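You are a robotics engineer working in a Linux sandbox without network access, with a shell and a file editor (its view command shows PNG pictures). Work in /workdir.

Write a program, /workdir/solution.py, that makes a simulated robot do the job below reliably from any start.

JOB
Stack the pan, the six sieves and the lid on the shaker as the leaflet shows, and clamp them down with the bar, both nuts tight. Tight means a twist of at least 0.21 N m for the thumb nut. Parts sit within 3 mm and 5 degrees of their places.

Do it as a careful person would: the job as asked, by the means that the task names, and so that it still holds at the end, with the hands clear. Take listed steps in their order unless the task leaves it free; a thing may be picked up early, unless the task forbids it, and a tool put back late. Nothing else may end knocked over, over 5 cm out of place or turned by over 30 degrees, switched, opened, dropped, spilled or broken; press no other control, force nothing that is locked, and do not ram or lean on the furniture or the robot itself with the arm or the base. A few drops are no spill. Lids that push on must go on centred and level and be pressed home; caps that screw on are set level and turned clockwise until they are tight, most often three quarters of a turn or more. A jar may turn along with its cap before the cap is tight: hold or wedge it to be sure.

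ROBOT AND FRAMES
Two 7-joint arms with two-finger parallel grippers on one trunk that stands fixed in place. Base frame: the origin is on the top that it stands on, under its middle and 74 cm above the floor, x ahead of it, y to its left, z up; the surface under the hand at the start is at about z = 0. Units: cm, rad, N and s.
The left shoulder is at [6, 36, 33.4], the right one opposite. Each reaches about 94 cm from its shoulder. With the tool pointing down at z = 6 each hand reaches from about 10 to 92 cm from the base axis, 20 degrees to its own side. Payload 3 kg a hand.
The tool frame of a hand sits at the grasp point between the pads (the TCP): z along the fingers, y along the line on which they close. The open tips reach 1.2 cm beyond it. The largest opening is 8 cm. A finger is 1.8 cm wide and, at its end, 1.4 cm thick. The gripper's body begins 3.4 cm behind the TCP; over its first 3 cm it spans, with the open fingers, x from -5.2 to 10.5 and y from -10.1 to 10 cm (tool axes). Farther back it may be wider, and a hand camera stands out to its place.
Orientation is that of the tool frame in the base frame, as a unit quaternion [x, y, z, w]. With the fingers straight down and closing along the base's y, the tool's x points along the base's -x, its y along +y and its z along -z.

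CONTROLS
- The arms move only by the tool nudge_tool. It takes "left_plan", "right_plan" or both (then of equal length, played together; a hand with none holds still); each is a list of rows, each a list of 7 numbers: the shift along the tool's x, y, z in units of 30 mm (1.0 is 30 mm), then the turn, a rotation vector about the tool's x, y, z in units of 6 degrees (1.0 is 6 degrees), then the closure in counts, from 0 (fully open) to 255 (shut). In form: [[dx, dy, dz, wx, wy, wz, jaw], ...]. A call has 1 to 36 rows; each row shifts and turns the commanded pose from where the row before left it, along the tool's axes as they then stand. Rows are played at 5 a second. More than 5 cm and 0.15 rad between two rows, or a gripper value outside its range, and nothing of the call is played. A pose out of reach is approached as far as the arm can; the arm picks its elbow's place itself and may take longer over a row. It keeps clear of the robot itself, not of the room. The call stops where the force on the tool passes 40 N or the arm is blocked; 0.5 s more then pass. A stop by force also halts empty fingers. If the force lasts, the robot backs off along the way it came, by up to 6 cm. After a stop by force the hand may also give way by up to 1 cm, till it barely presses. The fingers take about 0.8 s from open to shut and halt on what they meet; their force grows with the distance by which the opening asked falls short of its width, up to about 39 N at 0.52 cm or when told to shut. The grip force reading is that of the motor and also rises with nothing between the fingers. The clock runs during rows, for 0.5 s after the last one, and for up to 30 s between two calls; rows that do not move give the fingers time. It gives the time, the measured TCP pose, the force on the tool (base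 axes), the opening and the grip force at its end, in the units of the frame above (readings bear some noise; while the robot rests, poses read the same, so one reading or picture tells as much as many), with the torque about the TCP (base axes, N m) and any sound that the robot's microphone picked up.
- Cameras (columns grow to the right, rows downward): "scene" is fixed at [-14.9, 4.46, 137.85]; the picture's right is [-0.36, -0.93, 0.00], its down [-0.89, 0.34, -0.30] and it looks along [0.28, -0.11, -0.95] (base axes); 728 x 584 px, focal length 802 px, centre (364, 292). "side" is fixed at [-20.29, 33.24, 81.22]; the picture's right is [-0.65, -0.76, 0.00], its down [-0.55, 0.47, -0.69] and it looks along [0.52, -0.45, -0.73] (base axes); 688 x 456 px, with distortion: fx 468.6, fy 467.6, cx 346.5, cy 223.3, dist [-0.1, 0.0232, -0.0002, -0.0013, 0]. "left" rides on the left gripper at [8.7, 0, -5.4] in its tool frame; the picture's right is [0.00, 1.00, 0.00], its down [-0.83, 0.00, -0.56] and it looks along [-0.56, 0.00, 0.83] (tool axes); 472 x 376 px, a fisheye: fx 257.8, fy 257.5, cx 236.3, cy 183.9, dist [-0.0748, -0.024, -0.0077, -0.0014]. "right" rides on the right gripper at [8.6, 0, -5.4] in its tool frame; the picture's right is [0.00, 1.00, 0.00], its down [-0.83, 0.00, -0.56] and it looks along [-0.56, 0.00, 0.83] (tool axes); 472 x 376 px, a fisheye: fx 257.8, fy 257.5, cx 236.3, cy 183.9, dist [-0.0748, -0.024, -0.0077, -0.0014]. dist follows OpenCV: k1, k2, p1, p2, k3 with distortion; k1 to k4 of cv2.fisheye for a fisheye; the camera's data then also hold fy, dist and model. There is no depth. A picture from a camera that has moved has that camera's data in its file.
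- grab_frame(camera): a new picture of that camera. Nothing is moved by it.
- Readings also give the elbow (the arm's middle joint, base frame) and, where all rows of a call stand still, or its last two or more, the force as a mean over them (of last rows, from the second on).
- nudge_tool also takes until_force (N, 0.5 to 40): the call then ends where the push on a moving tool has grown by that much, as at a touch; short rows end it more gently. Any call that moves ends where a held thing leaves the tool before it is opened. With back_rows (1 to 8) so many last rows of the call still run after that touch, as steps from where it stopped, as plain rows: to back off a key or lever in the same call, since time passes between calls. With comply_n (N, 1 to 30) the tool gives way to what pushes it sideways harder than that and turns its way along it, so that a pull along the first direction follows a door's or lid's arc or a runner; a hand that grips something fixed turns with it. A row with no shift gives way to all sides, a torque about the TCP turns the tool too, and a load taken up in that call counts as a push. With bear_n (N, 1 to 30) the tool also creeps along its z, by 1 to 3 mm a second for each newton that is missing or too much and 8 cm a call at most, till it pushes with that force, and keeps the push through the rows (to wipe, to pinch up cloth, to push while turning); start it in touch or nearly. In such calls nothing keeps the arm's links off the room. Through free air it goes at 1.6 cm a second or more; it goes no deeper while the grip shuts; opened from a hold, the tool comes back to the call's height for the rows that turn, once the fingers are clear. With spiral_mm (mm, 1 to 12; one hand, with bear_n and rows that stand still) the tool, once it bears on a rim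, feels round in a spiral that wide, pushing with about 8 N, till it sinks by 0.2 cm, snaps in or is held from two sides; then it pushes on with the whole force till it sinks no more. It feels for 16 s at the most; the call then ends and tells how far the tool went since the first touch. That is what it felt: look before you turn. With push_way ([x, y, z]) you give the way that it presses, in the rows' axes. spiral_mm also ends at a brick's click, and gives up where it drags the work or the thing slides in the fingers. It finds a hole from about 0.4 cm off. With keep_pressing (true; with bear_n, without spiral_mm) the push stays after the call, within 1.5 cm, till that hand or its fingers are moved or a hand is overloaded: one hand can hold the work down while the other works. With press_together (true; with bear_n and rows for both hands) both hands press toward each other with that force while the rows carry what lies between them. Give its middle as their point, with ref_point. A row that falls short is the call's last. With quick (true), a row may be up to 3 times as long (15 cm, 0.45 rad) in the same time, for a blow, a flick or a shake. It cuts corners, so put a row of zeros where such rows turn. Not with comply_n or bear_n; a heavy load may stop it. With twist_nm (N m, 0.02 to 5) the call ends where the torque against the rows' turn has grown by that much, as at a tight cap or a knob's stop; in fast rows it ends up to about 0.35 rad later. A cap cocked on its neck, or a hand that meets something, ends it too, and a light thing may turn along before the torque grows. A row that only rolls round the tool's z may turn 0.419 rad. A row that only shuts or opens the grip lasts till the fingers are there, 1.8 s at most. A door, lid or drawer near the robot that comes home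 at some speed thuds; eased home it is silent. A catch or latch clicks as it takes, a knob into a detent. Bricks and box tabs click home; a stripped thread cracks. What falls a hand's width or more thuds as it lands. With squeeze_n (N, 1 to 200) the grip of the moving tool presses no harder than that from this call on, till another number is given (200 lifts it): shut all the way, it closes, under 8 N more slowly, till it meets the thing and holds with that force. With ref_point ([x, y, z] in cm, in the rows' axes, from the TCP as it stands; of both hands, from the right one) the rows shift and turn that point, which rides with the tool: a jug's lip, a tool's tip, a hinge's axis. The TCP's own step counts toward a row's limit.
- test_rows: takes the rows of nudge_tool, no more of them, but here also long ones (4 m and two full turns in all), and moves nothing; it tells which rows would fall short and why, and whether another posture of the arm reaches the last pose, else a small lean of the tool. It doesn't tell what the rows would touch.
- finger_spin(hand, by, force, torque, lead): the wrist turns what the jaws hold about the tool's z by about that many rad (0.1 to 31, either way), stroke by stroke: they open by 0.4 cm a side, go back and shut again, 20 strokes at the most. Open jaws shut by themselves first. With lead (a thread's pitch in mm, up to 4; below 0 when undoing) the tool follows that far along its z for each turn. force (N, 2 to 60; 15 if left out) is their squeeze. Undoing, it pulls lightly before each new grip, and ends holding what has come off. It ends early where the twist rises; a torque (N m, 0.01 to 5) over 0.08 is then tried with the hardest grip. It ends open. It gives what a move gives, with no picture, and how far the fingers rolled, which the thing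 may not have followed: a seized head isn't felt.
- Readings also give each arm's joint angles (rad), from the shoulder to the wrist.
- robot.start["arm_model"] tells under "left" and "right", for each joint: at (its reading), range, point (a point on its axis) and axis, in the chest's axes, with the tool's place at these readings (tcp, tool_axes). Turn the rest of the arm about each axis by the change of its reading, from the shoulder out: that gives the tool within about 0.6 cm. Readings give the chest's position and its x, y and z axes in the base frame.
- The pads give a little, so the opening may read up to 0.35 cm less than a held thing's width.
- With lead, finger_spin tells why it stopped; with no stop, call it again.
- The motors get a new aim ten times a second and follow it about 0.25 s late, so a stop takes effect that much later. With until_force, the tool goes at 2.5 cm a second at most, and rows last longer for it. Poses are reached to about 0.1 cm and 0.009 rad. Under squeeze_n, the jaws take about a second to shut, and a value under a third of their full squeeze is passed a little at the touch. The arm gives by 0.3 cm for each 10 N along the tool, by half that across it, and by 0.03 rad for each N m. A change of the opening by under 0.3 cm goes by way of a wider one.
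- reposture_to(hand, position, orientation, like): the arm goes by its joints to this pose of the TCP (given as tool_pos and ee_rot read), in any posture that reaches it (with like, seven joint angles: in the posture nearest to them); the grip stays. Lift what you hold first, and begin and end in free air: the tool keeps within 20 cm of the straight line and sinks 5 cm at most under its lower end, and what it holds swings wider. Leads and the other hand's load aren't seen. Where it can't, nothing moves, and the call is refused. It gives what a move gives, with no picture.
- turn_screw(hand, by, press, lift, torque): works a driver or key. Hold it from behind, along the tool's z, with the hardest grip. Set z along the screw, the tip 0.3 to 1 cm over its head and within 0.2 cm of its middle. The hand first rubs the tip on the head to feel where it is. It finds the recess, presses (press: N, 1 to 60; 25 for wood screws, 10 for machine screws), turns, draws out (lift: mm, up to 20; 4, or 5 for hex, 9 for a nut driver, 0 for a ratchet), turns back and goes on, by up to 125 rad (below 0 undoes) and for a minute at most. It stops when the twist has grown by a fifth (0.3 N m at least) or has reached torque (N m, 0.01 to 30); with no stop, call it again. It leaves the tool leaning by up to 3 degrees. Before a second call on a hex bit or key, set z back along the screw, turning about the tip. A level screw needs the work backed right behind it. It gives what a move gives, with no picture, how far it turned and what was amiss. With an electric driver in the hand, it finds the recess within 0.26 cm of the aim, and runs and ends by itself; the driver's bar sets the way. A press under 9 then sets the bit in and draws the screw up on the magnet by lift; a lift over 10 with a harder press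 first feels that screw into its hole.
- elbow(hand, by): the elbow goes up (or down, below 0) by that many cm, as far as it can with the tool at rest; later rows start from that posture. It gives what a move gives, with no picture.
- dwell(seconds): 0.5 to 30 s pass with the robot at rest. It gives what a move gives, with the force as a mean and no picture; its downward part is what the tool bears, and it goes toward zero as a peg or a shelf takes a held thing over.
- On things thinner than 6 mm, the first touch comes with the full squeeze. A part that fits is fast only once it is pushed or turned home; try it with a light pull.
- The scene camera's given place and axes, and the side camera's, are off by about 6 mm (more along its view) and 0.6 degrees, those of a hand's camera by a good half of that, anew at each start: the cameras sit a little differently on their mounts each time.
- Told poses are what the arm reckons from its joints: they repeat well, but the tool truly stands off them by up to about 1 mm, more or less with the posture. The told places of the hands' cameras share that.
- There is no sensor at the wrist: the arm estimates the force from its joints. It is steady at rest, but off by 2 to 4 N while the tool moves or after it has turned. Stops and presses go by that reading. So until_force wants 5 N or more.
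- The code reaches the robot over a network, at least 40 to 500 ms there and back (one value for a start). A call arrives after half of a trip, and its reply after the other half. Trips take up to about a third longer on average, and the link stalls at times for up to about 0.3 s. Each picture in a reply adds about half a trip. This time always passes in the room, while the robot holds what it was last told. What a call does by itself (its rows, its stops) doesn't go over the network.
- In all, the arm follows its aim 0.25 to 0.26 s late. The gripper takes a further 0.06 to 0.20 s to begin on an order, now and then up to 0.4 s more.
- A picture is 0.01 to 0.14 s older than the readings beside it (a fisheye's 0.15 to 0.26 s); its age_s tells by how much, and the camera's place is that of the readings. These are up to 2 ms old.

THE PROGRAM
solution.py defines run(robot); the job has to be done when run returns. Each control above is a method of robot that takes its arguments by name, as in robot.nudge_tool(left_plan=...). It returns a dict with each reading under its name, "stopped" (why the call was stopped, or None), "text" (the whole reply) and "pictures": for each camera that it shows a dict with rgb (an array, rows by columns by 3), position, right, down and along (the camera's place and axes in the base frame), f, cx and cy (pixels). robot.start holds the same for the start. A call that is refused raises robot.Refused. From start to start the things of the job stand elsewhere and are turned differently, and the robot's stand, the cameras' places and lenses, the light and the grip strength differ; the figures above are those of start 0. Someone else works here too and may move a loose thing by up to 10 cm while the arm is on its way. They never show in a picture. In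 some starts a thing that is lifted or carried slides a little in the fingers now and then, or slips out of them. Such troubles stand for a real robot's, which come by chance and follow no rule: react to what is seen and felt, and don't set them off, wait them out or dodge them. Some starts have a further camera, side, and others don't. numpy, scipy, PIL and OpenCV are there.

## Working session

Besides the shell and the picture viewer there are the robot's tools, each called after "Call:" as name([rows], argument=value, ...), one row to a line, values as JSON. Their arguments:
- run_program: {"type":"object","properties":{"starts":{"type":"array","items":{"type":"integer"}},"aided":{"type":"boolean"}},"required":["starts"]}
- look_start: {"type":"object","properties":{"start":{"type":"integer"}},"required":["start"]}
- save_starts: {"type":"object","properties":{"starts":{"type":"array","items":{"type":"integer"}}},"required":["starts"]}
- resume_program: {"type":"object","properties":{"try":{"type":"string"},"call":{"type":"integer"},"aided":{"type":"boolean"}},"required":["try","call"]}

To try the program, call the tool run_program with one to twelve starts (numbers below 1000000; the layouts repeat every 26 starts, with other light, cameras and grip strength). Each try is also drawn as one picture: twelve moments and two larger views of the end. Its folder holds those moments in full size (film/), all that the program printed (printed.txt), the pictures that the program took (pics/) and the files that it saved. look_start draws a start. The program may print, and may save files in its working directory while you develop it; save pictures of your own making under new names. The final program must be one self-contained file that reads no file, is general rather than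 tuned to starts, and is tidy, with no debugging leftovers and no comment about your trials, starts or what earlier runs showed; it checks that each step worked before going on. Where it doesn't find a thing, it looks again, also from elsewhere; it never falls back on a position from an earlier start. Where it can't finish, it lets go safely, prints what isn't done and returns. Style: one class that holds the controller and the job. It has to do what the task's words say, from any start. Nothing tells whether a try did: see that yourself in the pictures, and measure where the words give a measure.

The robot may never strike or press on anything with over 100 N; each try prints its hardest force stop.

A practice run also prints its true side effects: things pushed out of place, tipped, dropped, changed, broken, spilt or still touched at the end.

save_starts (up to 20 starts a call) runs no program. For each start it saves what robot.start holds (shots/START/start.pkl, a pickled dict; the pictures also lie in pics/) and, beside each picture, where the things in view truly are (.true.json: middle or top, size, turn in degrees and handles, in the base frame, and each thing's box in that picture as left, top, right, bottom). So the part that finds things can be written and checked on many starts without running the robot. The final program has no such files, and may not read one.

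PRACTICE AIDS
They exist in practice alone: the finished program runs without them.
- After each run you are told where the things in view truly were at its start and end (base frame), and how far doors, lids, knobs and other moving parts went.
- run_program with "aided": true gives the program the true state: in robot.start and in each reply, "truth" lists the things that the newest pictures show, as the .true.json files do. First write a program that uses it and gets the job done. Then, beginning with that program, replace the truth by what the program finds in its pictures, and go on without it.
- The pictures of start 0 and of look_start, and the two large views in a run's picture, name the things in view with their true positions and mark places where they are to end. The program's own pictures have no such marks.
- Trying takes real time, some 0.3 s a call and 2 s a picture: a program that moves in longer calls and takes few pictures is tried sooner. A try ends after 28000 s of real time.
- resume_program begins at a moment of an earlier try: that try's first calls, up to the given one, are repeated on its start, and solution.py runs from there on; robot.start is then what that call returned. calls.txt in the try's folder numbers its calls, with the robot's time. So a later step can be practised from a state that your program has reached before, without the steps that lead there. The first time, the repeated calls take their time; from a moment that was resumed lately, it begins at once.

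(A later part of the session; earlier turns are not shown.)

```bash
cd /workdir; cat src/p_job.py
```

```text
    # ------------------------------------------------------------ picking up and setting down

    def examine(self, hand, thing):
        """Measures a thing from close by; tells whether it is there, and what it was taken for."""
        name, view = thing["name"], self.look(hand)
        if not self.knows(thing) or thing["name"] != name:
            return False
        fit = fit_bar(view, thing) if name == "bar" else fit_level(view, thing, 0.6)
        if fit["match"] < 0.3:
            self.forget(thing)
            return False
        thing.update(at=fit["at"], axes=fit["axes"])
        return True

    def grip(self, hand, thing, way):
        """From close above a thing: goes down and shuts the fingers on it; tells whether they hold it properly."""
        point, axes = grip_pose(thing, way)
        if not (self.slide(hand, *back_along(way, point, axes, 3.5)) and self.slide(hand, point, axes, step=0.5, until_force=10)):
            return False
        self.set_opening(hand, 0, squeeze_n=SQUEEZE)
        if abs(self.width(hand) + 0.1 - SHAPES[thing["shape"]]["width"]) > 0.4:
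            self.set_opening(hand, SHAPES[thing["shape"]]["opening"])
            return False
        tcp, axes = self.pose(hand)
        self.held[hand] = dict(way["load"], at=(thing["at"] - tcp) @ axes * [1, 0, 1], thing=thing)
        return True

    def drag(self, hand, thing, way):
        """From close above a thing: presses on its top, pulls it along and comes back a little higher."""
        point, axes = grip_pose(thing, way)
        self.slide(hand, *back_along(way, point, axes, 2))
        self.slide(hand, point - UP, axes, step=0.15, until_force=6)
        self.slide(hand, self.aim[hand][0] + way["pull"], step=0.55, bear_n=8)
        thing.update(at=thing["at"] + (self.pose(hand)[0] - point) * [1, 1, 0], misses=0, shifted=True)
        self.slide(hand, self.pose(hand)[0] + 1.5 * UP)
        self.slide(hand, point + 1.5 * UP)

    def take(self, thing, way):
        """From the top of a way: looks at the thing, grips it and lifts it; tells whether the hand then holds it."""
        hand, name = way["hand"], thing["name"]
        top = self.aim[hand]
        self.working, self.opening[hand] = hand, way["opening"]

        def in_reach(back):
            point, axes = grip_pose(thing, way)
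            return (self.knows(thing) and thing["name"] == name and np.linalg.norm(point - way["point"]) < 3
                    and np.linalg.norm(turn_between(axes, way["axes"])) < 0.3
                    and self.line_is_free(hand, *back_along(way, point, axes, back), thing))

        if np.linalg.norm(way["back"]) > 10:
            self.look(hand)
        if in_reach(7):
            low = back_along(way, *grip_pose(thing, way), 7)
            if self.slide(hand, *low) and self.examine(hand, thing) and in_reach(0):
                low = back_along(way, *grip_pose(thing, way), 7)
                if "pull" in way:
                    self.drag(hand, thing, way)
                elif self.grip(hand, thing, way):
                    self.forget(thing)
                else:
                    self.failed.append((hand, way["top"]))
                self.slide(hand, *low, step=2)
            self.slide(hand, *top)
        return self.held[hand] is not None

    def check_load(self, hand, view):
        self.held[hand].update(fit_load(view, self.held[hand], *self.pose(hand)))

    def let_go(self, hand, opening):
        self.held[hand] = None
        self.set_opening(hand, opening)

    def set_aside(self, hand, name=None, offset=0.0):
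        """Sets the load down on a free spot of the bench."""
        for _ in range(4):
            load = self.held[hand]
            way = load and self.reach(chain(self.spot_ways(hand, name, offset), self.spot_ways(hand)))
            if not way:
                continue
            self.check_load(hand, self.look(hand))
            point, axes = tool_for(load, way["at"], rot_z(way["yaw"]))
            if distance(way["at"] + 2 * UP, self.obstacles()) < SHAPES[load["shape"]]["radius"] + 1:
                continue
            top = self.aim[hand]
            self.slide(hand, point + 4.5 * UP, axes)
            self.slide(hand, point + 1.2 * UP, step=0.5, until_force=10)
            self.slide(hand, point - 0.8 * UP, step=0.15, until_force=8)
            if self.held[hand]:
                self.let_go(hand, SHAPES[load["shape"]]["opening"])
                self.things.append(dict(load["thing"], **way["thing"], shifted=True, misses=0))
            self.slide(hand, *top)

    def fetch(self, name, offset):
        """Picks a part up so that it can go on to its seat, shifting it first where needed; returns the hand."""
        for _ in range(12):
            thing = self.find(name)
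            way = self.reach(self.pick_ways(thing, name, offset))
            if not way:
                thing["misses"] += 2
                self.look_at(thing["at"], (18, 26, 36))
            elif not self.take(thing, way):
                thing["misses"] += 1
            elif way["direct"]:
                return way["hand"]
            else:
                self.set_aside(way["hand"], name, offset)
        raise Stuck(f"the {name} could not be picked up")

    # ------------------------------------------------------------ seating

    def aim_at_seat(self, hand, name, offset, view):
        """The seat's place: between the shaker's axis and the middle of what lies below, where that shows."""
        at = self.seat_place(hand, name, offset)
        if name in ("bar", "nut") or self.held[hand]["lean"]:
            return at
        below = as_shaker(self.shaker_for.get(hand, self.shaker))
        if self.placed:
            below = dict(shape=shape_of(self.placed[-1]), at=self.seat_place(hand, self.placed[-1]), axes=np.eye(3))
        fit = fit_level(view, below, 0.3)
        return at + (fit["match"] > 0.4) * (fit["at"] - at) * [0.6, 0.6, 0]

    def feel_for_seat(self, hand, point, clear):
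        """Lowers the load till it touches, and where that is too high, round about; tells whether it sank home."""
        heights = []

        def touch(shift):
            self.slide(hand, point + shift + clear * UP, step=1.0)
            if self.held[hand]:
                self.slide(hand, point + shift - UP, step=0.15, until_force=8)
            return self.pose(hand)[0][2] - point[2]

        for shift in FEELERS:
            heights.append(touch(shift))
            if not self.held[hand]:
                return False
            if heights[-1] < max(0.16, max(heights) - 0.3):
                return True
            clear = max(heights) + 0.6
            self.slide(hand, point + shift + clear * UP)
            if np.ptp(heights) > 0.3:
                break
        touch(FEELERS[np.argmin(heights) if np.ptp(heights) > 0.3 else 0])
        return False

    def inspect_seat(self, hand, name, at, yaw):
        """From above a seat: the part as it lies there, or None, and how far off it is; up to 1 is good."""
        view = self.picture(hand)
        part = dict(shape=shape_of(name), at=at, axes=rot_z(yaw * (name == "bar")))
        lifts = twist_grid(np.eye(6)[:3], (1.2, 0.15), (1.2, 0.15), (0.6, 0.3)) + [0, 0, 0.6, 0, 0, 0]
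        fits = [fit_pose([view], guess, np.diag([0.2, 0.2, 0.15, 0.04, 0.04, 0.02]))
                for guess in (fit_level(view, part, 0.3), search_pose(view, part, lifts))]
        fit = fits[1] if fits[1]["match"] > fits[0]["match"] + 0.05 else fits[0]
        if fit["match"] < 0.3:
            return None, np.inf
        off, tilt = fit["at"] - at, np.arccos(min(fit["axes"][2, 2], 1))
        return fit, max(np.hypot(*off[:2]) / 0.35, off[2] / 0.25, tilt / 0.055)

    def seat(self, hand, name, offset):
        """Takes the load to the shaker and seats it; tells whether it sits right, or else is to be fetched anew."""
        load = self.held[hand]
        way = self.reach(self.seat_ways(hand, name, load, offset))
        if not way:
            return False
        top, over, clear = self.aim[hand], way["point"] + min(7, way["back"][2]) * UP, CLEAR.get(name, 1.3)
        for attempt in range(4):
            at, sank, fast = self.seat_place(hand, name, offset), False, False
            self.slide(hand, over)
            if self.held[hand]:
                view = self.picture(hand)
                self.check_load(hand, view)
                at = self.aim_at_seat(hand, name, offset, view)
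                point, axes = tool_for(self.held[hand], at, rot_z(way["yaw"]))
                self.slide(hand, point + clear * UP, axes)
                sank = self.feel_for_seat(hand, point, clear)
            if name == "nut" and self.held[hand]:
                fast = self.screw_down(hand, NUT_HOME + SHAPES[name]["grip"])
            self.let_go(hand, SHAPES[load["shape"]]["width"] + 1.2)
            self.slide(hand, self.aim[hand][0] * [1, 1, 0] + over * UP, step=1.5)
            self.slide(hand, over, way["axes"])
            part, fault = self.inspect_seat(hand, name, at, way["yaw"])
            seated = fast if name == "nut" else fault < (1.7 if sank else 1.0)
            if seated or part is None:
                self.slide(hand, *top)
                return seated
            again = dict(way, load=held_as(load["shape"], load["lean"], load["shift"]), spin=way["yaw"],
                         roll=0, floor=0, opening=0)
            if attempt == 3 or not self.grip(hand, dict(load["thing"], at=part["at"], axes=np.eye(3)), again):
                break
            self.slide(hand, self.aim[hand][0] + (clear + 0.5) * UP, step=0.3, until_force=15)
            if self.state["stopped"] and self.held[hand]:
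                self.let_go(hand, SHAPES[load["shape"]]["width"] + 1.2)
                break
        self.slide(hand, self.aim[hand][0] * [1, 1, 0] + over * UP)
        self.slide(hand, *top)
        raise Stuck(f"the {name} does not sit right on the shaker")

    # ------------------------------------------------------------ the nuts

    def spin(self, hand, by, **options):
        """Spins a nut with the fingers and rolls the open hand back; returns the turn and whether the nut resisted."""
        wrist, axes = self.joints(hand)[6], self.aim[hand][1]
        self.state = self.robot.finger_spin(hand=hand, by=by, force=15, lead=np.sign(by) * NUT_PITCH, **options)
        turn, resisted = abs(self.state["fingers rolled"]), self.stopped_by("torque")
        point, rolled = self.aim[hand] = self.pose(hand)
        self.let_go(hand, SHAPES["nut"]["opening"])
        self.slide(hand, point, rolled @ rot_z((wrist - self.joints(hand)[6]) * MIRROR[hand][6] / 2))
        self.slide(hand, point, axes)
        return turn, resisted

    def screw_down(self, hand, height):
        """Runs a nut down till the tool is at that height; tells whether it is tight. One that jams is undone."""
        turned = 0.0
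        for _ in range(6):
            turn, resisted = self.spin(hand, 20, torque=0.3)
            turned += turn
            if resisted and turned < NUT_RUN:
                self.spin(hand, -turned - 4)
                break
            if (resisted or turned > NUT_OVERRUN) and self.wring(hand, height) > TIGHT:
                return True
        return False

    def wring(self, hand, height):
        """Turns a nut with the hardest grip, asking less of each stroke; returns the twist that it withstood."""
        point, axes = np.r_[self.aim[hand][0][:2], height], self.aim[hand][1]
        if not within_limits(follow(hand, self.joints(hand)[None], (0, 0, 0), STROKE * axes[:, 2])).all():
            axes = axes @ rot_z(-STROKE)
        for twist in TWISTS:
            self.slide(hand, point, axes)
            self.set_opening(hand, 0, squeeze_n=200)
            gripped = abs(self.width(hand) - SHAPES["nut"]["width"]) < 0.4
            rode_over = gripped and self.slide(hand, point, axes @ rot_z(STROKE), turn_step=0.05, twist_nm=twist)
            withstood = self.stopped_by("torque")
            self.set_opening(hand, SHAPES["nut"]["opening"])
            if not rode_over:
                return twist * withstood
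        return 0.0

    # ------------------------------------------------------------ the job

    def install(self, name, offset):
        for _ in range(6):
            hand = self.fetch(name, offset)
            if self.seat(hand, name, offset):
                self.placed.append(name)
                return
            self.set_aside(hand, name, offset)
        raise Stuck(f"the {name} could not be brought to its seat")

    def run(self):
        try:
            self.locate_shaker()
            for name, offset in STEPS:
                self.install(name, offset)
            print("The stack is built and clamped.")
        except (Stuck, self.robot.Refused) as trouble:
            print(f"Stopped: {trouble}. Not done: {', '.join(name for name, _ in STEPS[len(self.placed):])}.")
        for hand in HANDS:
            self.set_aside(hand)
            self.park(hand)


def run(robot):
    SieveStacker(robot).run()
```

```bash
cd /workdir/dev; for f in w.py lib.py logs.py c4.py odd.py d6.py drops.py d1.py d2.py lay.py mc.py ev.py ed.py; do echo "=== $f"; cat $f; done
```

```text
=== w.py


# ======== DEV WRAPPER
import pickle, time, traceback, sys
np.set_printoptions(precision=2, suppress=True, linewidth=170)
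LOG=[]; MOV=open('moves.txt','w'); KEY=[]
def say(*a): print(*a,file=MOV,flush=True)
def key(*a): say('!!',*a); print(*a)
class Spy:
    def __init__(s,r): s.r=r; s.start=r.start; s.Refused=r.Refused; s.clock=0; s.n=0; s.truth=None
    def __getattr__(s,n):
        def f(**k):
            s.n+=1
            try: o=getattr(s.r,n)(**k)
            except s.Refused as e:
                say(s.n,'REFUSED',n,e,{a:np.round(b,2) if isinstance(b,list) else b for a,b in k.items() if 'plan' not in a}); s.bad=s.__dict__.get('bad',0)+1
                if s.bad>200: raise SystemExit
                raise
            if n!='grab_frame':
                h=k.get('hand') or ('left' if 'left_plan' in k else 'right')
                t=[l for l in o['text'].split('\n') if not l.startswith(('left_','right_','chest','clock','hardest press','stops so far')) and 'joints allow' not in l and not l.startswith('stopped in')]
                x=f" dq{abs(np.array(o[h+'_joint angles'])-k['like']).max():.2f}" if 'like' in k else ''
                say(s.n,n[:5],h[0],o[h+'_tool_pos'],'w',o[h+'_width'],'F',o[h+'_force'],f"t{o['clock']:.0f} dt{o['clock']-s.clock:.1f}"+x,(o['stopped'] or '')[:90],t or ''); s.clock=o['clock']
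                if 'out of reach' in o['text']: key('LIMIT',s.n)
                if o['stopped'] and 'until_force' not in k and 'twist_nm' not in k and n!='finger_spin': key('DROP' if 'left the tool' in o['stopped'] else 'STOP '+o['stopped'][:90],s.n,n[:5],o[h+'_tool_pos'])
                if any(w in o['text'] for w in('thud','crack','click')): key('SOUND',s.n,t)
            else: s.last=o
            return o
        return f
def brief(t): return f"{t.get('name') or '?'}{t['at'][:2].round(1)}"
def plain(d): return d and {k:v for k,v in d.items() if k!='thing'}
class Dev(SieveStacker):
    def picture(s,c):
        v=super().picture(c); r=s.robot.last; tag=sys._getframe(1).f_code.co_name
        if tag=='look': tag=sys._getframe(2).f_code.co_name
        LOG.append(dict(cam=c,tag=tag,call=s.robot.n,pic=r['pictures'][c],state={k:x for k,x in s.state.items() if k not in('pictures','truth')},truth=r.get('truth'),aim=dict(s.aim),held={h:plain(x) for h,x in s.held.items()},shaker=s.shaker,shaker_for=dict(s.shaker_for),mount=s.mounts[c].copy(),things=[dict(t) for t in s.things],placed=list(s.placed),opening=dict(s.opening)))
        say(s.robot.n,'PIC',len(LOG)-1,c,tag); return v
    def tru(s,name,at):
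        T=[t for t in LOG[-1]['truth'] or [] if name in t['name'] and 'rest' not in t['name']]
        if not T: return ''
        t=min(T,key=lambda t:np.linalg.norm(t['centre']-at)); return f"TRUE-fit {(t['centre']-at).round(2)} tilt {t.get('tilt')}"
    def note(s,v):
        a=list(s.things); super().note(v)
        say('   note +',[brief(t) for t in s.things if not any(t is u for u in a)],'-',[brief(t) for t in a if not s.knows(t)])
    def locate_shaker(s):
        o=super().locate_shaker(); say('SHAKER',o,s.shaker_for,s.mounts,[brief(t) for t in s.things]); return o
    def find(s,n):
        t=super().find(n); say('FIND',n,t and brief(t),t and t.get('votes'),t and t.get('misses')); return t
    def reach(s,w):
        t0=time.process_time(); w=super().reach(w); who=sys._getframe(1).f_code.co_name
        say('REACH',who,w and (w['hand'],w['point'],'lean',w.get('load') and round(np.degrees(w['load']['lean'])),w.get('direct'),w['back'],round(w['cost'],1)),f'cpu {time.process_time()-t0:.1f}')
        if not w and who!='calibrate_hand': key('NOREACH',who,s.robot.n)
        return w
    def examine(s,h,t):
        o=super().examine(h,t); say('EXAMINE',o,brief(t),t['at'],s.tru(t['name'] or 'sieve',t['at']+t['axes'][:,2]*SHAPES[t['shape']]['height']/2)); return o
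    def take(s,t,w):
        n=t['name']; o=super().take(t,w); say('TAKE',n,o)
        if not o: print('NOTAKE',n,s.robot.n,end='; '); say('!! NOTAKE',n)
        return o
    def drag(s,h,t,w):
        a=t['at'].copy(); super().drag(h,t,w); key('DRAG',t['name'],s.robot.n,a,w['pull'],t['at'],'lean',w['load']['lean'])
    def check_load(s,h,v):
        a=dict(s.held[h]); super().check_load(h,v); b=s.held[h]; tp,ta=s.pose(h)
        say('LOAD match',round(b['match'],2),'slid',b['at']-a['at'],np.degrees(turn_between(a['axes'],b['axes'])),s.tru(b['thing']['name'],tp+ta@(b['at']+b['axes'][:,2]*SHAPES[b['shape']]['height']/2)))
        if abs(b['at']-a['at']).max()>0.25: key('SLID',b['thing']['name'],s.robot.n,b['at']-a['at'],np.degrees(turn_between(a['axes'],b['axes'])).round(0))
    def aim_at_seat(s,h,n,off,v):
        at=super().aim_at_seat(h,n,off,v); say('AIM',n,at,at-s.seat_place(h,n,off)); return at
    def feel_for_seat(s,h,p,c):
        n=s.robot.n; o=super().feel_for_seat(h,p,c); say('TOUCH',o,s.pose(h)[0]-p)
        if s.robot.n>n+2: key('FELT',s.robot.n,(s.robot.n-n)//3+1,o,s.pose(h)[0]-p)
        return o
    def inspect_seat(s,h,n,at,*a):
        p,ok=super().inspect_seat(h,n,at,*a)
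        m=p and (p['at']-at,'tilt',round(np.degrees(np.arccos(min(p['axes'][2,2],1))),1),'match',round(p['match'],2))
        say('INSPECT',n,round(ok,2),m,s.tru(n,at+UP*SHAPES[shape_of(n)]['height']/2))
        if ok>1 and n!='nut': key('UNSEATED',n,s.robot.n,m)
        return p,ok
    def set_aside(s,h,*a):
        if s.held[h]: key('ASIDE',s.held[h]['thing']['name'],s.robot.n)
        return super().set_aside(h,*a)
    def wring(s,*a):
        o=super().wring(*a); s.tw=getattr(s,'tw',[])+[round(float(o),2)]; say('WRING',o); return o
    def screw_down(s,*a):
        s.tw=[]; s.sp=[]; o=super().screw_down(*a); key('NUT',o,s.sp,s.tw); return o
    def spin(s,*a,**k):
        o=super().spin(*a,**k); s.sp.append(round(o[0])); return o
def run(robot):
    J=Dev(Spy(robot)); t0=time.process_time()
    if PREP: PREP(J)
    try: J.run()
    except Exception: key(traceback.format_exc()[-1200:])
    finally:
        key('clock',round(J.state['clock']),'calls',J.robot.n,'pics',len(LOG),'cpu',round(time.process_time()-t0))
        pickle.dump(LOG,open('log.pkl','wb'))
PREP=None
=== lib.py
import sys,pickle,time,json,glob
sys.path[:0]=['/workdir']
exec(''.join(open(f).read() for f in sorted(glob.glob('/workdir/src/[a-y]_*.py'))))
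from mont import mont
np.set_printoptions(precision=2,suppress=True,linewidth=170)
def start(i): return pickle.load(open(f'/workdir/shots/{i}/start.pkl','rb'))
def truth(i):
    T=[]
    for j in (i,i+26):
      for f in sorted(glob.glob(f'/workdir/shots/{j}/pics/*.true.json')):
        for t in json.load(open(f))['things']:
            if not any(u['name']==t['name'] and u['centre']==t['centre'] for u in T): T.append(t)
    return T
SHK={0:(31,-8.5),1:(31,1.5),2:(31,-8.5),3:(31,-3.5),4:(31,-3.5),5:(31,-3.5),6:(31,-3.5),7:(31,6.5),8:(31,6.5),9:(31,-3.5),10:(31,6.5),11:(31,-3.5),12:(26,6.5),13:(31,16.5),14:(31,6.5),15:(31,46.5),16:(31,6.5),17:(31,-3.5),18:(31,16.5),19:(31,6.5),20:(31,6.5),21:(31,26.5),22:(26,31.5),23:(31,-3.5),24:(31,-8.5),25:(26,1.5)}
=== logs.py
from lib import *
def load(run): return pickle.load(open(f'/workdir/runs/{run}/log.pkl','rb'))
def crop(l,at,half=80,K=3,gamma=.7,draw=None,v=None):
    v=v or as_view(l['pic']); im=cv2.resize(l['pic']['rgb'][:,:,::-1],None,fx=K,fy=K,interpolation=cv2.INTER_CUBIC)
    im=(255*(im/255.)**gamma).astype(np.uint8)
    for P,col in draw or []:
        for u in (project(v,P)+.5)*K-.5: cv2.circle(im,(int(round(u[0])),int(round(u[1]))),0,col,-1)
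    u=(project(v,np.array(at,float))*K).astype(int); H=half*K; im=cv2.copyMakeBorder(im,H+400,H+400,H+400,H+400,0)
    return im[u[1]+400:u[1]+400+2*H,u[0]+400:u[0]+400+2*H]
def tr(l,name,near=None):
    T=[t for t in l['truth'] if name in t['name'] and not (name=='bar' and 'rest' in t['name'])]
    if not T: return None
    near=l['state'][l['cam']+'_tool_pos'] if near is None and l['cam'] in HANDS else near
    return min(T,key=lambda t:np.linalg.norm(np.array(t['centre'])-near)) if near is not None else T[0]
CAL=pickle.load(open('/workdir/dev/calib.pkl','rb'))
def view(run,l):
    v=as_view(l['pic']); return remounted(v,CAL[int(run.split('start')[1])][l['cam']][1]) if l['cam'] in HANDS else v
def thing_of(t):
    n=t['name']; c=np.array(t['centre'],float)
    shape={'catch pan':'pan','sieve lid':'lid','thumb nut':'nut','clamp bar':'bar','bar rest':'rest'}.get(n,'sieve' if n.endswith(' sieve') else None)
    if not shape: return None
    z=c[2]-SHAPES[shape]['height']/2
    return dict(shape=shape,name=n.split()[0] if shape=='sieve' else shape,at=np.r_[c[:2],z if z>.2 else 0],axes=rot_z(np.radians(t['yaw'])) if shape in('bar','rest') else np.eye(3),tilt=t.get('tilt'))
def pts(v,t): return t['at']+seen_outline(v,t)[0]@t['axes'].T
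=== c4.py
from ev import *
def state(run,k):
    L=load(run); l=L[k]; J,v=rebuild(run,l,L); J.things=[dict(t) for t in l['things']]; J.shaker=l['shaker']; J.shaker_for=l['shaker_for']; J.held={h:None for h in HANDS}
    v0=rebuild(run,L[0],L)[1]; c,ring=find_ring(as_view(L[0]['pic'])); foot,_=find_leaflet(as_view(L[0]['pic']),np.r_[ring,0]); J.set_fixtures(foot+np.r_[J.shaker[:2]-ring,0]); J.foot=foot+np.r_[J.shaker[:2]-ring,0]
    return J,L
if __name__=='__main__':
  for run,k,name,off in (('030_start17',55,'nut',-6.2),('030_start18',63,'bar',0)):
    J,L=state(run,k); print(J.shaker,J.foot,[(t['name'],t['at'],round(np.degrees(np.arctan2(t['axes'][1,0],t['axes'][0,0]))),round(t['blur'],2)) for t in J.things])
    t=[t for t in J.things if t['name']==name][0]
    shape=t['shape']; leans,shifts,rolls=GRIPS[shape if shape in GRIPS else 'disc'][1]
    res=[]
    for lean,shift,spin,roll in product(np.radians(leans),shifts,np.radians((0,180) if shape=='bar' else range(0,360,10)),np.radians(rolls)):
        g=dict(load=held_as(shape,lean,shift),spin=spin,roll=roll); p,a=grip_pose(t,g); tb=hand_balls(SHAPES[shape]['opening']); b=p+tb[:,:3]@a.T
        S=J.obstacles(t); d=np.array([distance(b,[s])-tb[:,3] for s in S]); i,j=np.unravel_index(d.argmin(),d.shape)
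        res.append((d.min().round(2),round(np.degrees(lean)),shift,round(np.degrees(spin)),round(np.degrees(roll)),'solid',S[i][:6].round(1),'ball',tb[j]))
    for r in sorted(res,key=lambda r:-r[0])[:10]: print(*r)
=== odd.py
from ev import *
ODD=[('038_start4',61,'thumb nut'),('038_start6',115,'thumb nut'),('038_start8',139,'thumb nut'),('038_start3',41,'sieve lid'),('038_start2',83,'sieve lid'),('038_start6',68,'sieve lid'),('038_start8',147,'orange sieve'),
 ('038_start0',51,'clamp bar'),('038_start3',73,'orange sieve'),('038_start3',105,'blue sieve'),('038_start4',70,'purple sieve'),('038_start4',109,'blue sieve'),('038_start6',17,'purple sieve'),('038_start3',65,'yellow sieve'),('038_start0',17,'catch pan'),('038_start7',25,'red sieve')]
_L={}
def LL(run):
    if run not in _L: _L[run]=load(run)
    return _L[run]
def vw(run,k):
    L=LL(run); l=L[k]; return remounted(as_view(l['pic']),[m for m in L if m['cam']==l['cam']][-1]['mount'])
def odd_truth(run,k,name):
    T=[t for l in LL(run)[k-2:k+4] for t in l['truth'] if t['name']==name]
    return max(T,key=lambda t:(t['tilt'],t['centre'][2]))
if __name__=='__main__':
    ims=[];lab=[]
    for run,k,name in ODD[int(sys.argv[1]):int(sys.argv[2])]:
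        t=odd_truth(run,k,name); print(run,k,t)
        for j in range(k,k+4):
            l=LL(run)[j]; v=vw(run,j); d=np.linalg.norm(v['origin']-t['centre']); half=int(258*(2.6 if 'nut' in name else 9 if 'bar' in name else 5)/d)
            try: im=cv2.resize(crop(l,t['centre'],half,4,v=v),(300,300))
            except Exception: im=np.zeros((300,300,3),np.uint8)
            ims.append(im); lab.append(f"{run[4:]} {j} {l['tag']}")
    mont(ims,8 if len(ims)>24 else 4,'/workdir/v/show.png',.8 if len(ims)>24 else 1,lab)
=== d6.py
from odd import *
SH={'thumb nut':'nut','sieve lid':'lid','catch pan':'pan'}
def job(a):
    run,k,name=a; t=odd_truth(run,k,name); V=[vw(run,j) for j in range(k,k+4) if LL(run)[j]['tag']=='look_at']; sh=SH.get(name,'sieve'); c=np.array(t['centre']); out=f"{run} {k} {sh} z{c[2]} tilt {t['tilt']}:"
    g=np.random.default_rng(k); t0=time.process_time()
    _,F=fit_fallen(V,sh,c+np.r_[g.uniform(-.7,.7,2),0])
    for s in (sh,'upturned '+sh):
        f=max([f for f in F if f['shape']==s],key=lambda f:f['match']); m=f['at']+f['axes'][:,2]*SHAPES[s]['height']/2
        out+=f"  | {f['match']:.2f} err {(m-c).round(1)} tilt {np.degrees(np.arccos(f['axes'][2,2])):.0f}"
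    return out+f' cpu {time.process_time()-t0:.1f}'
if __name__=='__main__':
    from multiprocessing import Pool
    with Pool(2) as p:
        for o in p.map(job,[(r,k,n) for r,k,n in ODD if 'bar' not in n]): print(o)
=== drops.py

def PREP(J):
    g=np.random.default_rng(int(J.state['pictures']['scene']['rgb'].sum()))
    FULL={'pan':'catch pan','lid':'sieve lid','nut':'thumb nut','bar':'clamp bar'}
    plan={}; grip=J.grip
    def drop(hand,rows):
        load=J.held[hand]; J.held[hand]=None; J.opening[hand]=min(8,SHAPES[load['shape']]['width']+1.5); plan['at']=J.pose(hand)[0]; plan['lean']=round(np.degrees(load['lean']))
        J.slide(hand,J.aim[hand][0]+rows)
    def grip2(hand,thing,way):
        o=grip(hand,thing,way)
        if o and plan['kind']=='lift':
            p,a=J.aim[hand]; J.slide(hand,*back_along(way,p,a,g.uniform(2,7)),step=2)
            if J.held[hand]: drop(hand,0*UP)
        return o
    J.grip=grip2
    def run():
        J.locate_shaker(); odd=set()
        for rnd in range(3):
            for k in g.permutation(len(STEPS)):
                name,offset=STEPS[k]
                if name in odd or J.state['clock']>1700: continue
                plan.clear(); plan['kind']=g.choice(['lift','top','move','shaker'],p=[.35,.25,.33,.07])
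                try: thing=J.find(name)
                except Stuck: odd.add(name); key('LOST',name); continue
                way=J.reach(J.pick_ways(thing,name,offset))
                if not way: continue
                hand=way['hand']; J.take(thing,way)
                if J.held[hand] and plan['kind']=='shaker':
                    w=way['direct'] and J.reach(J.seat_ways(hand,name,J.held[hand],offset))
                    if not w: plan['kind']='top'
                if J.held[hand]:
                    p,a=J.aim[hand]; d=np.r_[J.shaker[:2]-p[:2],0]; d=d/np.linalg.norm(d)*min(12,np.linalg.norm(d))+2*UP
                    drop(hand,d*(plan['kind']=='move' and J.line_is_free(hand,p+d,a)))
                if 'at' not in plan: plan.update(at=J.pose(hand)[0],lean='?',kind='real')
                J.robot.dwell(seconds=1.5); T=[]
                J.look(hand); T+=LOG[-1]['truth']; J.park(hand); J.look('scene'); T+=LOG[-1]['truth']
                T=[t for t in T if t['name']==FULL.get(name,name+' sieve')]
                if not T: odd.add(name); key('OUT',name,plan,'not seen'); continue
                t=min(T,key=lambda t:np.linalg.norm((t['centre']-plan['at'])[:2])); c=np.array(t['centre'])
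                bad=t['tilt']>3 or abs(c[2]-SHAPES[shape_of(name)]['height']/2)>.3
                key('OUT',name,plan['kind'],plan['lean'],plan['at'].round(0),'->',(c-plan['at']*[1,1,0]).round(1),'rel',(c[:2]-J.shaker[:2]).round(0),'tilt',t['tilt'],'ODD' if bad else '',len(LOG))
                if bad:
                    odd.add(name)
                    for hs,y in (((30,40),0),((13,18,26),0),((13,18,26),120),((9,13,18),240)): J.look_at(c*[1,1,0],hs,range(y,y+120,30))
                    J.things=[u for u in J.things if np.linalg.norm((u['at']-c)[:2])>3]
                    J.fixtures=J.fixtures+[solid(c,rounding=min(SHAPES[shape_of(name)]['radius']+.5,5))]
    J.run=run
=== d1.py
from c4 import *
run='037_start57'
for k in (52,59,61,62):
 for dx in (-1,-.5,0):
  J,L=state(run,k); J.set_fixtures(J.foot+[dx,0,0]); t=[t for t in J.things if t['name']=='bar'][0]; t['misses']=0
  w=next(J.pick_ways(t,'bar',0),None); print(k,dx,w and (w['hand'],round(w['cost'],1),np.degrees([w['load']['lean'],w['roll'],w['spin']]),w['load']['shift'],w['point'],w['back'],w.get('pull')))
=== d2.py
from c4 import *
import os
for run in sorted(os.listdir('../runs')):
    if run[:3] not in('037','030','029'): continue
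    i=int(run.split('start')[1])%26
    J,L=state(run,20); lf=[t for t in truth(i) if t['name']=='leaflet'][0]
    yaw=np.radians(lf['yaw']+90); f=np.array(lf['centre'][:2])-lf['size'][1]/2*rot_z(yaw)[:2,0]
    print(run,(J.foot[:2]-f).round(1),round(np.degrees(J.foot[2]-yaw),1),lf['size'])
=== lay.py
from mc import *
def trial(i):
    T=truth(i); lf=[t for t in T if t['name']=='leaflet']
    sh=np.array(SHK[i],float)
    J=stacker(sh,np.r_[np.array(lf[0]['centre'][:2])-[10.3,0],0] if lf else np.r_[sh+[20.6,0],0])
    T=[t for t in json.load(open(glob.glob(f'/workdir/shots/{i}/pics/*scene*.true.json')[0]))['things']]+T
    seen=[]
    for t in true_list(T):
        if t['shape']=='tin': t['axes']=np.eye(3)
        if not any(u['name']==t['name'] and (t['name']!='nut' or np.linalg.norm(u['at']-t['at'])<2) for u in seen): seen.append(dict(t,votes={},blur=.1,sightings=5,misses=0,reads=0))
    J.things=seen; out=[]
    for name,off in STEPS:
        t=[t for t in J.things if t['name']==name]
        if not t: out.append(name+':?'); J.placed.append(name); continue
        t=t[0]; w=next(J.pick_ways(t,name,off),None)
        out.append(name+':'+('NONE' if w is None else 'drag' if 'pull' in w else ('' if w['direct'] else 'i')+f"{w['cost']:.0f}"))
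        J.forget(t); J.placed.append(name)
    return i,out
if __name__=='__main__':
    from multiprocessing import Pool
    with Pool(2) as p:
        for i,o in p.map(trial,range(26),1): print(i,*o)
=== mc.py
from ev import *
def pts_(t):
    if t['shape'] in('bar','rest'):
        h=(7.7,1.6) if t['shape']=='bar' else (4.6,2.5)
        P=np.array([(x*h[0],y*h[1],0) for x in np.linspace(-1,1,15) for y in(-1,0,1)]); return t['at']*[1,1,0]+P@t['axes'].T
    return t['at']*[1,1,0]+SHAPES[t['shape']]['radius']*rot_z(np.linspace(0,6.28,30))[:,:,0]
def stacker(sh,leaf):
    st={}
    for h in HANDS:
        p,a=tool_pose(h,PARKED); st.update({h+'_joint angles':PARKED,h+'_tool_pos':p,h+'_ee_rot':Rotation.from_matrix(a).as_quat(),h+'_width':8})
    r=FR(); r.start=st; J=SieveStacker(r); J.shaker=np.r_[sh,0.]; J.set_fixtures(np.array(leaf)); return J
def layout(seed,tight=True):
    g=np.random.default_rng(seed); sh=np.array(SHK[g.integers(26)],float)
    leaf=np.r_[sh+[g.uniform(18.6,21.6),g.uniform(-8,8)],g.uniform(-.04,.07)]
    J=stacker(sh,leaf)
    box=[solid(np.r_[sh,0],(*BOX_HALF,BOX_TOP)),solid(np.r_[sh,0],(1,10,1))]; lf=[solid(np.r_[leaf[:2],0]+rot_z(leaf[2])[:,0]*10,(10,21,5),0,rot_z(leaf[2]))]
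    T=[dict(shape='rest',name='rest',at=np.r_[sh+[12,23.5],0],axes=rot_z(np.pi/2))]
    for n in ['bar','nut','nut','pan',*SIEVES,'lid']:
        for _ in range(10000):
            lo,hi=([-18,-15],[24,40]) if n=='bar' else ([-24,-40],[25,8]) if n=='nut' else ([-25,-40],[24,42])
            t=dict(shape=shape_of(n),name=n,at=np.r_[sh+g.uniform(lo,hi),0],axes=rot_z(g.uniform(0,6.28)*(n=='bar')),votes={},blur=.1,sightings=5,misses=0,reads=0)
            P=pts_(t)
            if t['at'][0]<10 or not -47<t['at'][1]<75 or min(np.hypot(*(t['at'][:2]-[6,y])) for y in(36,-36))<19 or np.hypot(*t['at'][:2])<13: continue
            if distance(P,box).min()>.5 and distance(P,lf).min()>2.3 and min(np.linalg.norm(P[:,None]-pts_(u),axis=2).min() for u in T)>2.4: break
        T.append(t)
    J.things=T; return J
def trial(seed):
    J=layout(seed); out=[]
    for name,off in STEPS:
        t=[t for t in J.things if t['name']==name][0]
        w=next(J.pick_ways(t,name,off),None)
        if w is None: out.append((seed,name,(t['at'][:2]-J.shaker[:2]).round(1).tolist(),round(np.degrees(np.arctan2(t['axes'][1,0],t['axes'][0,0]))),J.shaker[:2].tolist()))
        J.forget(t); J.placed.append(name)
    return out
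if __name__=='__main__':
    from multiprocessing import Pool
    a,b=map(int,sys.argv[1:3]); t0=time.time()
    with Pool(2) as p: R=p.map(trial,range(a,b),1)
    for r in R:
        for x in r: print(x)
    print(sum(map(bool,R)),'of',len(R),time.time()-t0)
=== ev.py
from logs import *
class FR: pass
def true_list(T):
    out=[]
    for t in T:
        u=thing_of(t)
        if u: out.append(u)
        elif 'tin' in t['name']: out.append(dict(shape='tin',name='tin',at=np.r_[t['centre'][:2],0]))
    return out
def rebuild(run,l,L):
    """a stacker in the state of log entry l, and its view"""
    i=int(run.split('start')[1])%26
    r=FR(); r.start=l['state']; r.grab_frame=lambda camera: dict(pictures={camera:l['pic']})
    J=SieveStacker(r); J.shaker=np.r_[SHK[i],0.]; J.held=dict(l['held']); J.placed=list(l.get('placed',[]))
    J.opening=l.get('opening') or {h:J.width(h) for h in HANDS}
    lf=[t for t in truth(i) if t['name']=='leaflet']
    J.set_fixtures(np.r_[np.array(lf[0]['centre'][:2])-[10.3,0],0] if lf else J.shaker+[20.6,0,0])
    c=l['cam']
    if 'mount' in l: J.mounts[c]=[m for m in L if m['cam']==c][-1]['mount']
    elif c in HANDS: J.mounts[c]=CAL[i][c][1]
    return J,J.picture(c)
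=== ed.py
def sub(f,a,b,n=1):
    f='/workdir/src/'+f; s=open(f).read(); assert s.count(a)>=1,(f,a); assert n==0 or s.count(a)==n,(f,a,s.count(a)); open(f,'w').write(s.replace(a,b))
```

```bash
cd /workdir/dev; time python d2.py; time python lay.py; time python d1.py
```

```text
029_start10 [0.2 0.5] 0.0 [42.0, 19.3, 26.5]
029_start11 [-0.   0.7] 0.0 [42.0, 19.3, 26.5]
029_start12 [0.2 0.5] 0.0 [42.0, 19.3, 26.5]
029_start13 [0.2 0.5] -1.0 [42.0, 19.3, 26.5]
029_start2 [0.2 0.5] -2.0 [42.0, 19.3, 26.5]
029_start3 [ 1.1 -0.4] -1.0 [42.0, 19.3, 26.5]
029_start6 [-0.2  0.6] 0.0 [42.0, 19.3, 26.5]
029_start9 [ 0.1 -0.6] -0.0 [42.0, 19.3, 26.5]
030_start10 [0.2 0.6] 0.0 [42.0, 19.3, 26.5]
030_start11 [-0.1  0.8] 0.0 [42.0, 19.3, 26.5]
030_start16 [-0.1  0.5] 0.0 [42.0, 19.3, 26.5]
030_start17 [ 0.4 -0.6] -1.0 [42.0, 19.3, 26.5]
030_start18 [-0.1 -0.5] -2.0 [42.0, 19.3, 26.5]
030_start19 [-0.2  0.2] 0.0 [42.0, 19.3, 26.5]
030_start20 [0.2 0.5] -1.0 [42.0, 19.3, 26.5]
030_start23 [-0.2 -0.6] 0.0 [42.0, 19.3, 26.5]
030_start24 [-0.1  0.3] 0.0 [42.0, 19.3, 26.5]
037_start53 [-0.3 -0.5] 0.0 [42.0, 19.3, 26.5]
037_start57 [0.5 0.3] -1.0 [42.0, 19.3, 26.5]
037_start63 [ 0.4 -0.3] 0.0 [42.0, 19.3, 26.5]
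037_start64 [ 0.2 -0.5] 0.0 [42.0, 19.3, 26.5]
037_start65 [ 0.2 -0.1] -1.0 [42.0, 19.3, 26.5]
037_start66 [-0.2 -0.4] -1.0 [42.0, 19.3, 26.5]
0 pan:6 purple:4 blue:4 green:i4 yellow:i2 orange:3 red:4 lid:3 bar:i4 nut:i4 nut:i3
1 pan:3 purple:4 blue:i3 green:4 yellow:4 orange:3 red:3 lid:i3 bar:i6 nut:4 nut:3
2 pan:i3 purple:4 blue:4 green:4 yellow:3 orange:3 red:4 lid:3 bar:3 nut:6 nut:5
3 pan:4 purple:4 blue:4 green:3 yellow:4 orange:3 red:3 lid:3 bar:2 nut:4 nut:i3
4 pan:4 purple:4 blue:4 green:i3 yellow:3 orange:5 red:4 lid:3 bar:2 nut:4 nut:5
5 pan:4 purple:4 blue:3 green:6 yellow:3 orange:3 red:i3 lid:2 bar:NONE nut:i4 nut:3
6 pan:7 purple:i3 blue:3 green:3 yellow:5 orange:4 red:3 lid:2 bar:3 nut:4 nut:3
7 pan:i3 purple:i4 blue:4 green:4 yellow:4 orange:4 red:3 lid:2 bar:3 nut:3 nut:3
8 pan:4 purple:4 blue:4 green:3 yellow:3 orange:i3 red:3 lid:2 bar:4 nut:5 nut:3
9 pan:3 purple:4 blue:5 green:4 yellow:4 orange:3 red:3 lid:i3 bar:2 nut:4 nut:4
10 pan:4 purple:6 blue:4 green:4 yellow:i3 orange:3 red:3 lid:3 bar:2 nut:6 nut:4
11 pan:4 purple:3 blue:4 green:6 yellow:5 orange:4 red:3 lid:2 bar:i5 nut:3 nut:i4
12 pan:4 purple:6 blue:6 green:4 yellow:4 orange:5 red:3 lid:5 bar:3 nut:4 nut:3
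13 pan:5 purple:5 blue:4 green:6 yellow:i3 orange:i3 red:3 lid:2 bar:i5 nut:3 nut:3
14 pan:i3 purple:i4 blue:5 green:i3 yellow:5 orange:6 red:3 lid:3 bar:4 nut:3 nut:i3
15 pan:7 purple:i9 blue:7 green:i2 yellow:i1 orange:i3 red:i4 lid:4 bar:5 nut:7 nut:7
16 pan:4 purple:4 blue:4 green:4 yellow:6 orange:i3 red:3 lid:2 bar:7 nut:4 nut:3
17 pan:3 purple:4 blue:i2 green:4 yellow:3 orange:4 red:5 lid:3 bar:i4 nut:i7 nut:6
18 pan:4 purple:i3 blue:5 green:5 yellow:5 orange:i3 red:3 lid:2 bar:drag nut:3 nut:3
19 pan:5 purple:6 blue:4 green:i2 yellow:7 orange:3 red:3 lid:3 bar:3 nut:i4 nut:3
20 pan:4 purple:i3 blue:7 green:4 yellow:4 orange:4 red:3 lid:2 bar:3 nut:3 nut:3
21 pan:i3 purple:i4 blue:7 green:3 yellow:i2 orange:i4 red:3 lid:2 bar:5 nut:3 nut:3
22 pan:i1 purple:i2 blue:i5 green:i4 yellow:7 orange:i4 red:4 lid:3 bar:i1 nut:i3 nut:7
23 pan:4 purple:4 blue:5 green:4 yellow:3 orange:3 red:3 lid:2 bar:3 nut:i3 nut:5
24 pan:5 purple:4 blue:3 green:4 yellow:5 orange:4 red:3 lid:3 bar:3 nut:3 nut:i4
25 pan:4 purple:7 blue:4 green:i4 yellow:4 orange:i5 red:3 lid:3 bar:5 nut:i3 nut:3
52 -1 None
52 -0.5 None
52 0 None
59 -1 None
59 -0.5 None
59 0 ('left', np.float64(6.0), array([  0.,   9., 180.]), np.float64(-1.5999999999999996), array([46.82,  6.45,  2.81]), array([ 0.,  0., 28.]), None)
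61 -1 ('left', np.float64(7.0), array([  0.,   9., 180.]), np.float64(-6.4), array([46.09, 12.41,  3.61]), array([ 0.,  0., 28.]), None)
61 -0.5 ('left', np.float64(5.9), array([  0.,   9., 180.]), np.float64(-4.800000000000001), array([46.14, 10.84,  3.34]), array([ 0.,  0., 28.]), None)
61 0 ('left', np.float64(5.5), array([  0.,   9., 180.]), np.float64(-6.4), array([46.09, 12.41,  3.61]), array([ 0.,  0., 28.]), None)
62 -1 ('left', np.float64(6.4), array([  0.,   9., 180.]), np.float64(-6.4), array([46.2 , 12.43,  3.53]), array([ 0.,  0., 28.]), None)
62 -0.5 ('left', np.float64(5.7), array([  0.,   9., 180.]), np.float64(-4.800000000000001), array([46.24, 10.84,  3.29]), array([ 0.,  0., 28.]), None)
62 0 ('left', np.float64(5.6), array([  0.,   9., 180.]), np.float64(-4.800000000000001), array([46.24, 10.84,  3.29]), array([ 0.,  0., 28.]), None)Traceback (most recent call last):
  File "/workdir/dev/d2.py", line 6, in <module>
    J,L=state(run,20); lf=[t for t in truth(i) if t['name']=='leaflet'][0]
                          ~~~~~~~~~~~~~~~~~~~~~~~~~~~~~~~~~~~~~~~~~~~~~^^^
IndexError: list index out of range

real	0m25.535s
user	0m22.956s
sys	0m2.912s

real	1m1.741s
user	1m58.125s
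sys	0m2.407s

real	0m16.509s
user	0m15.509s
sys	0m1.419s
```

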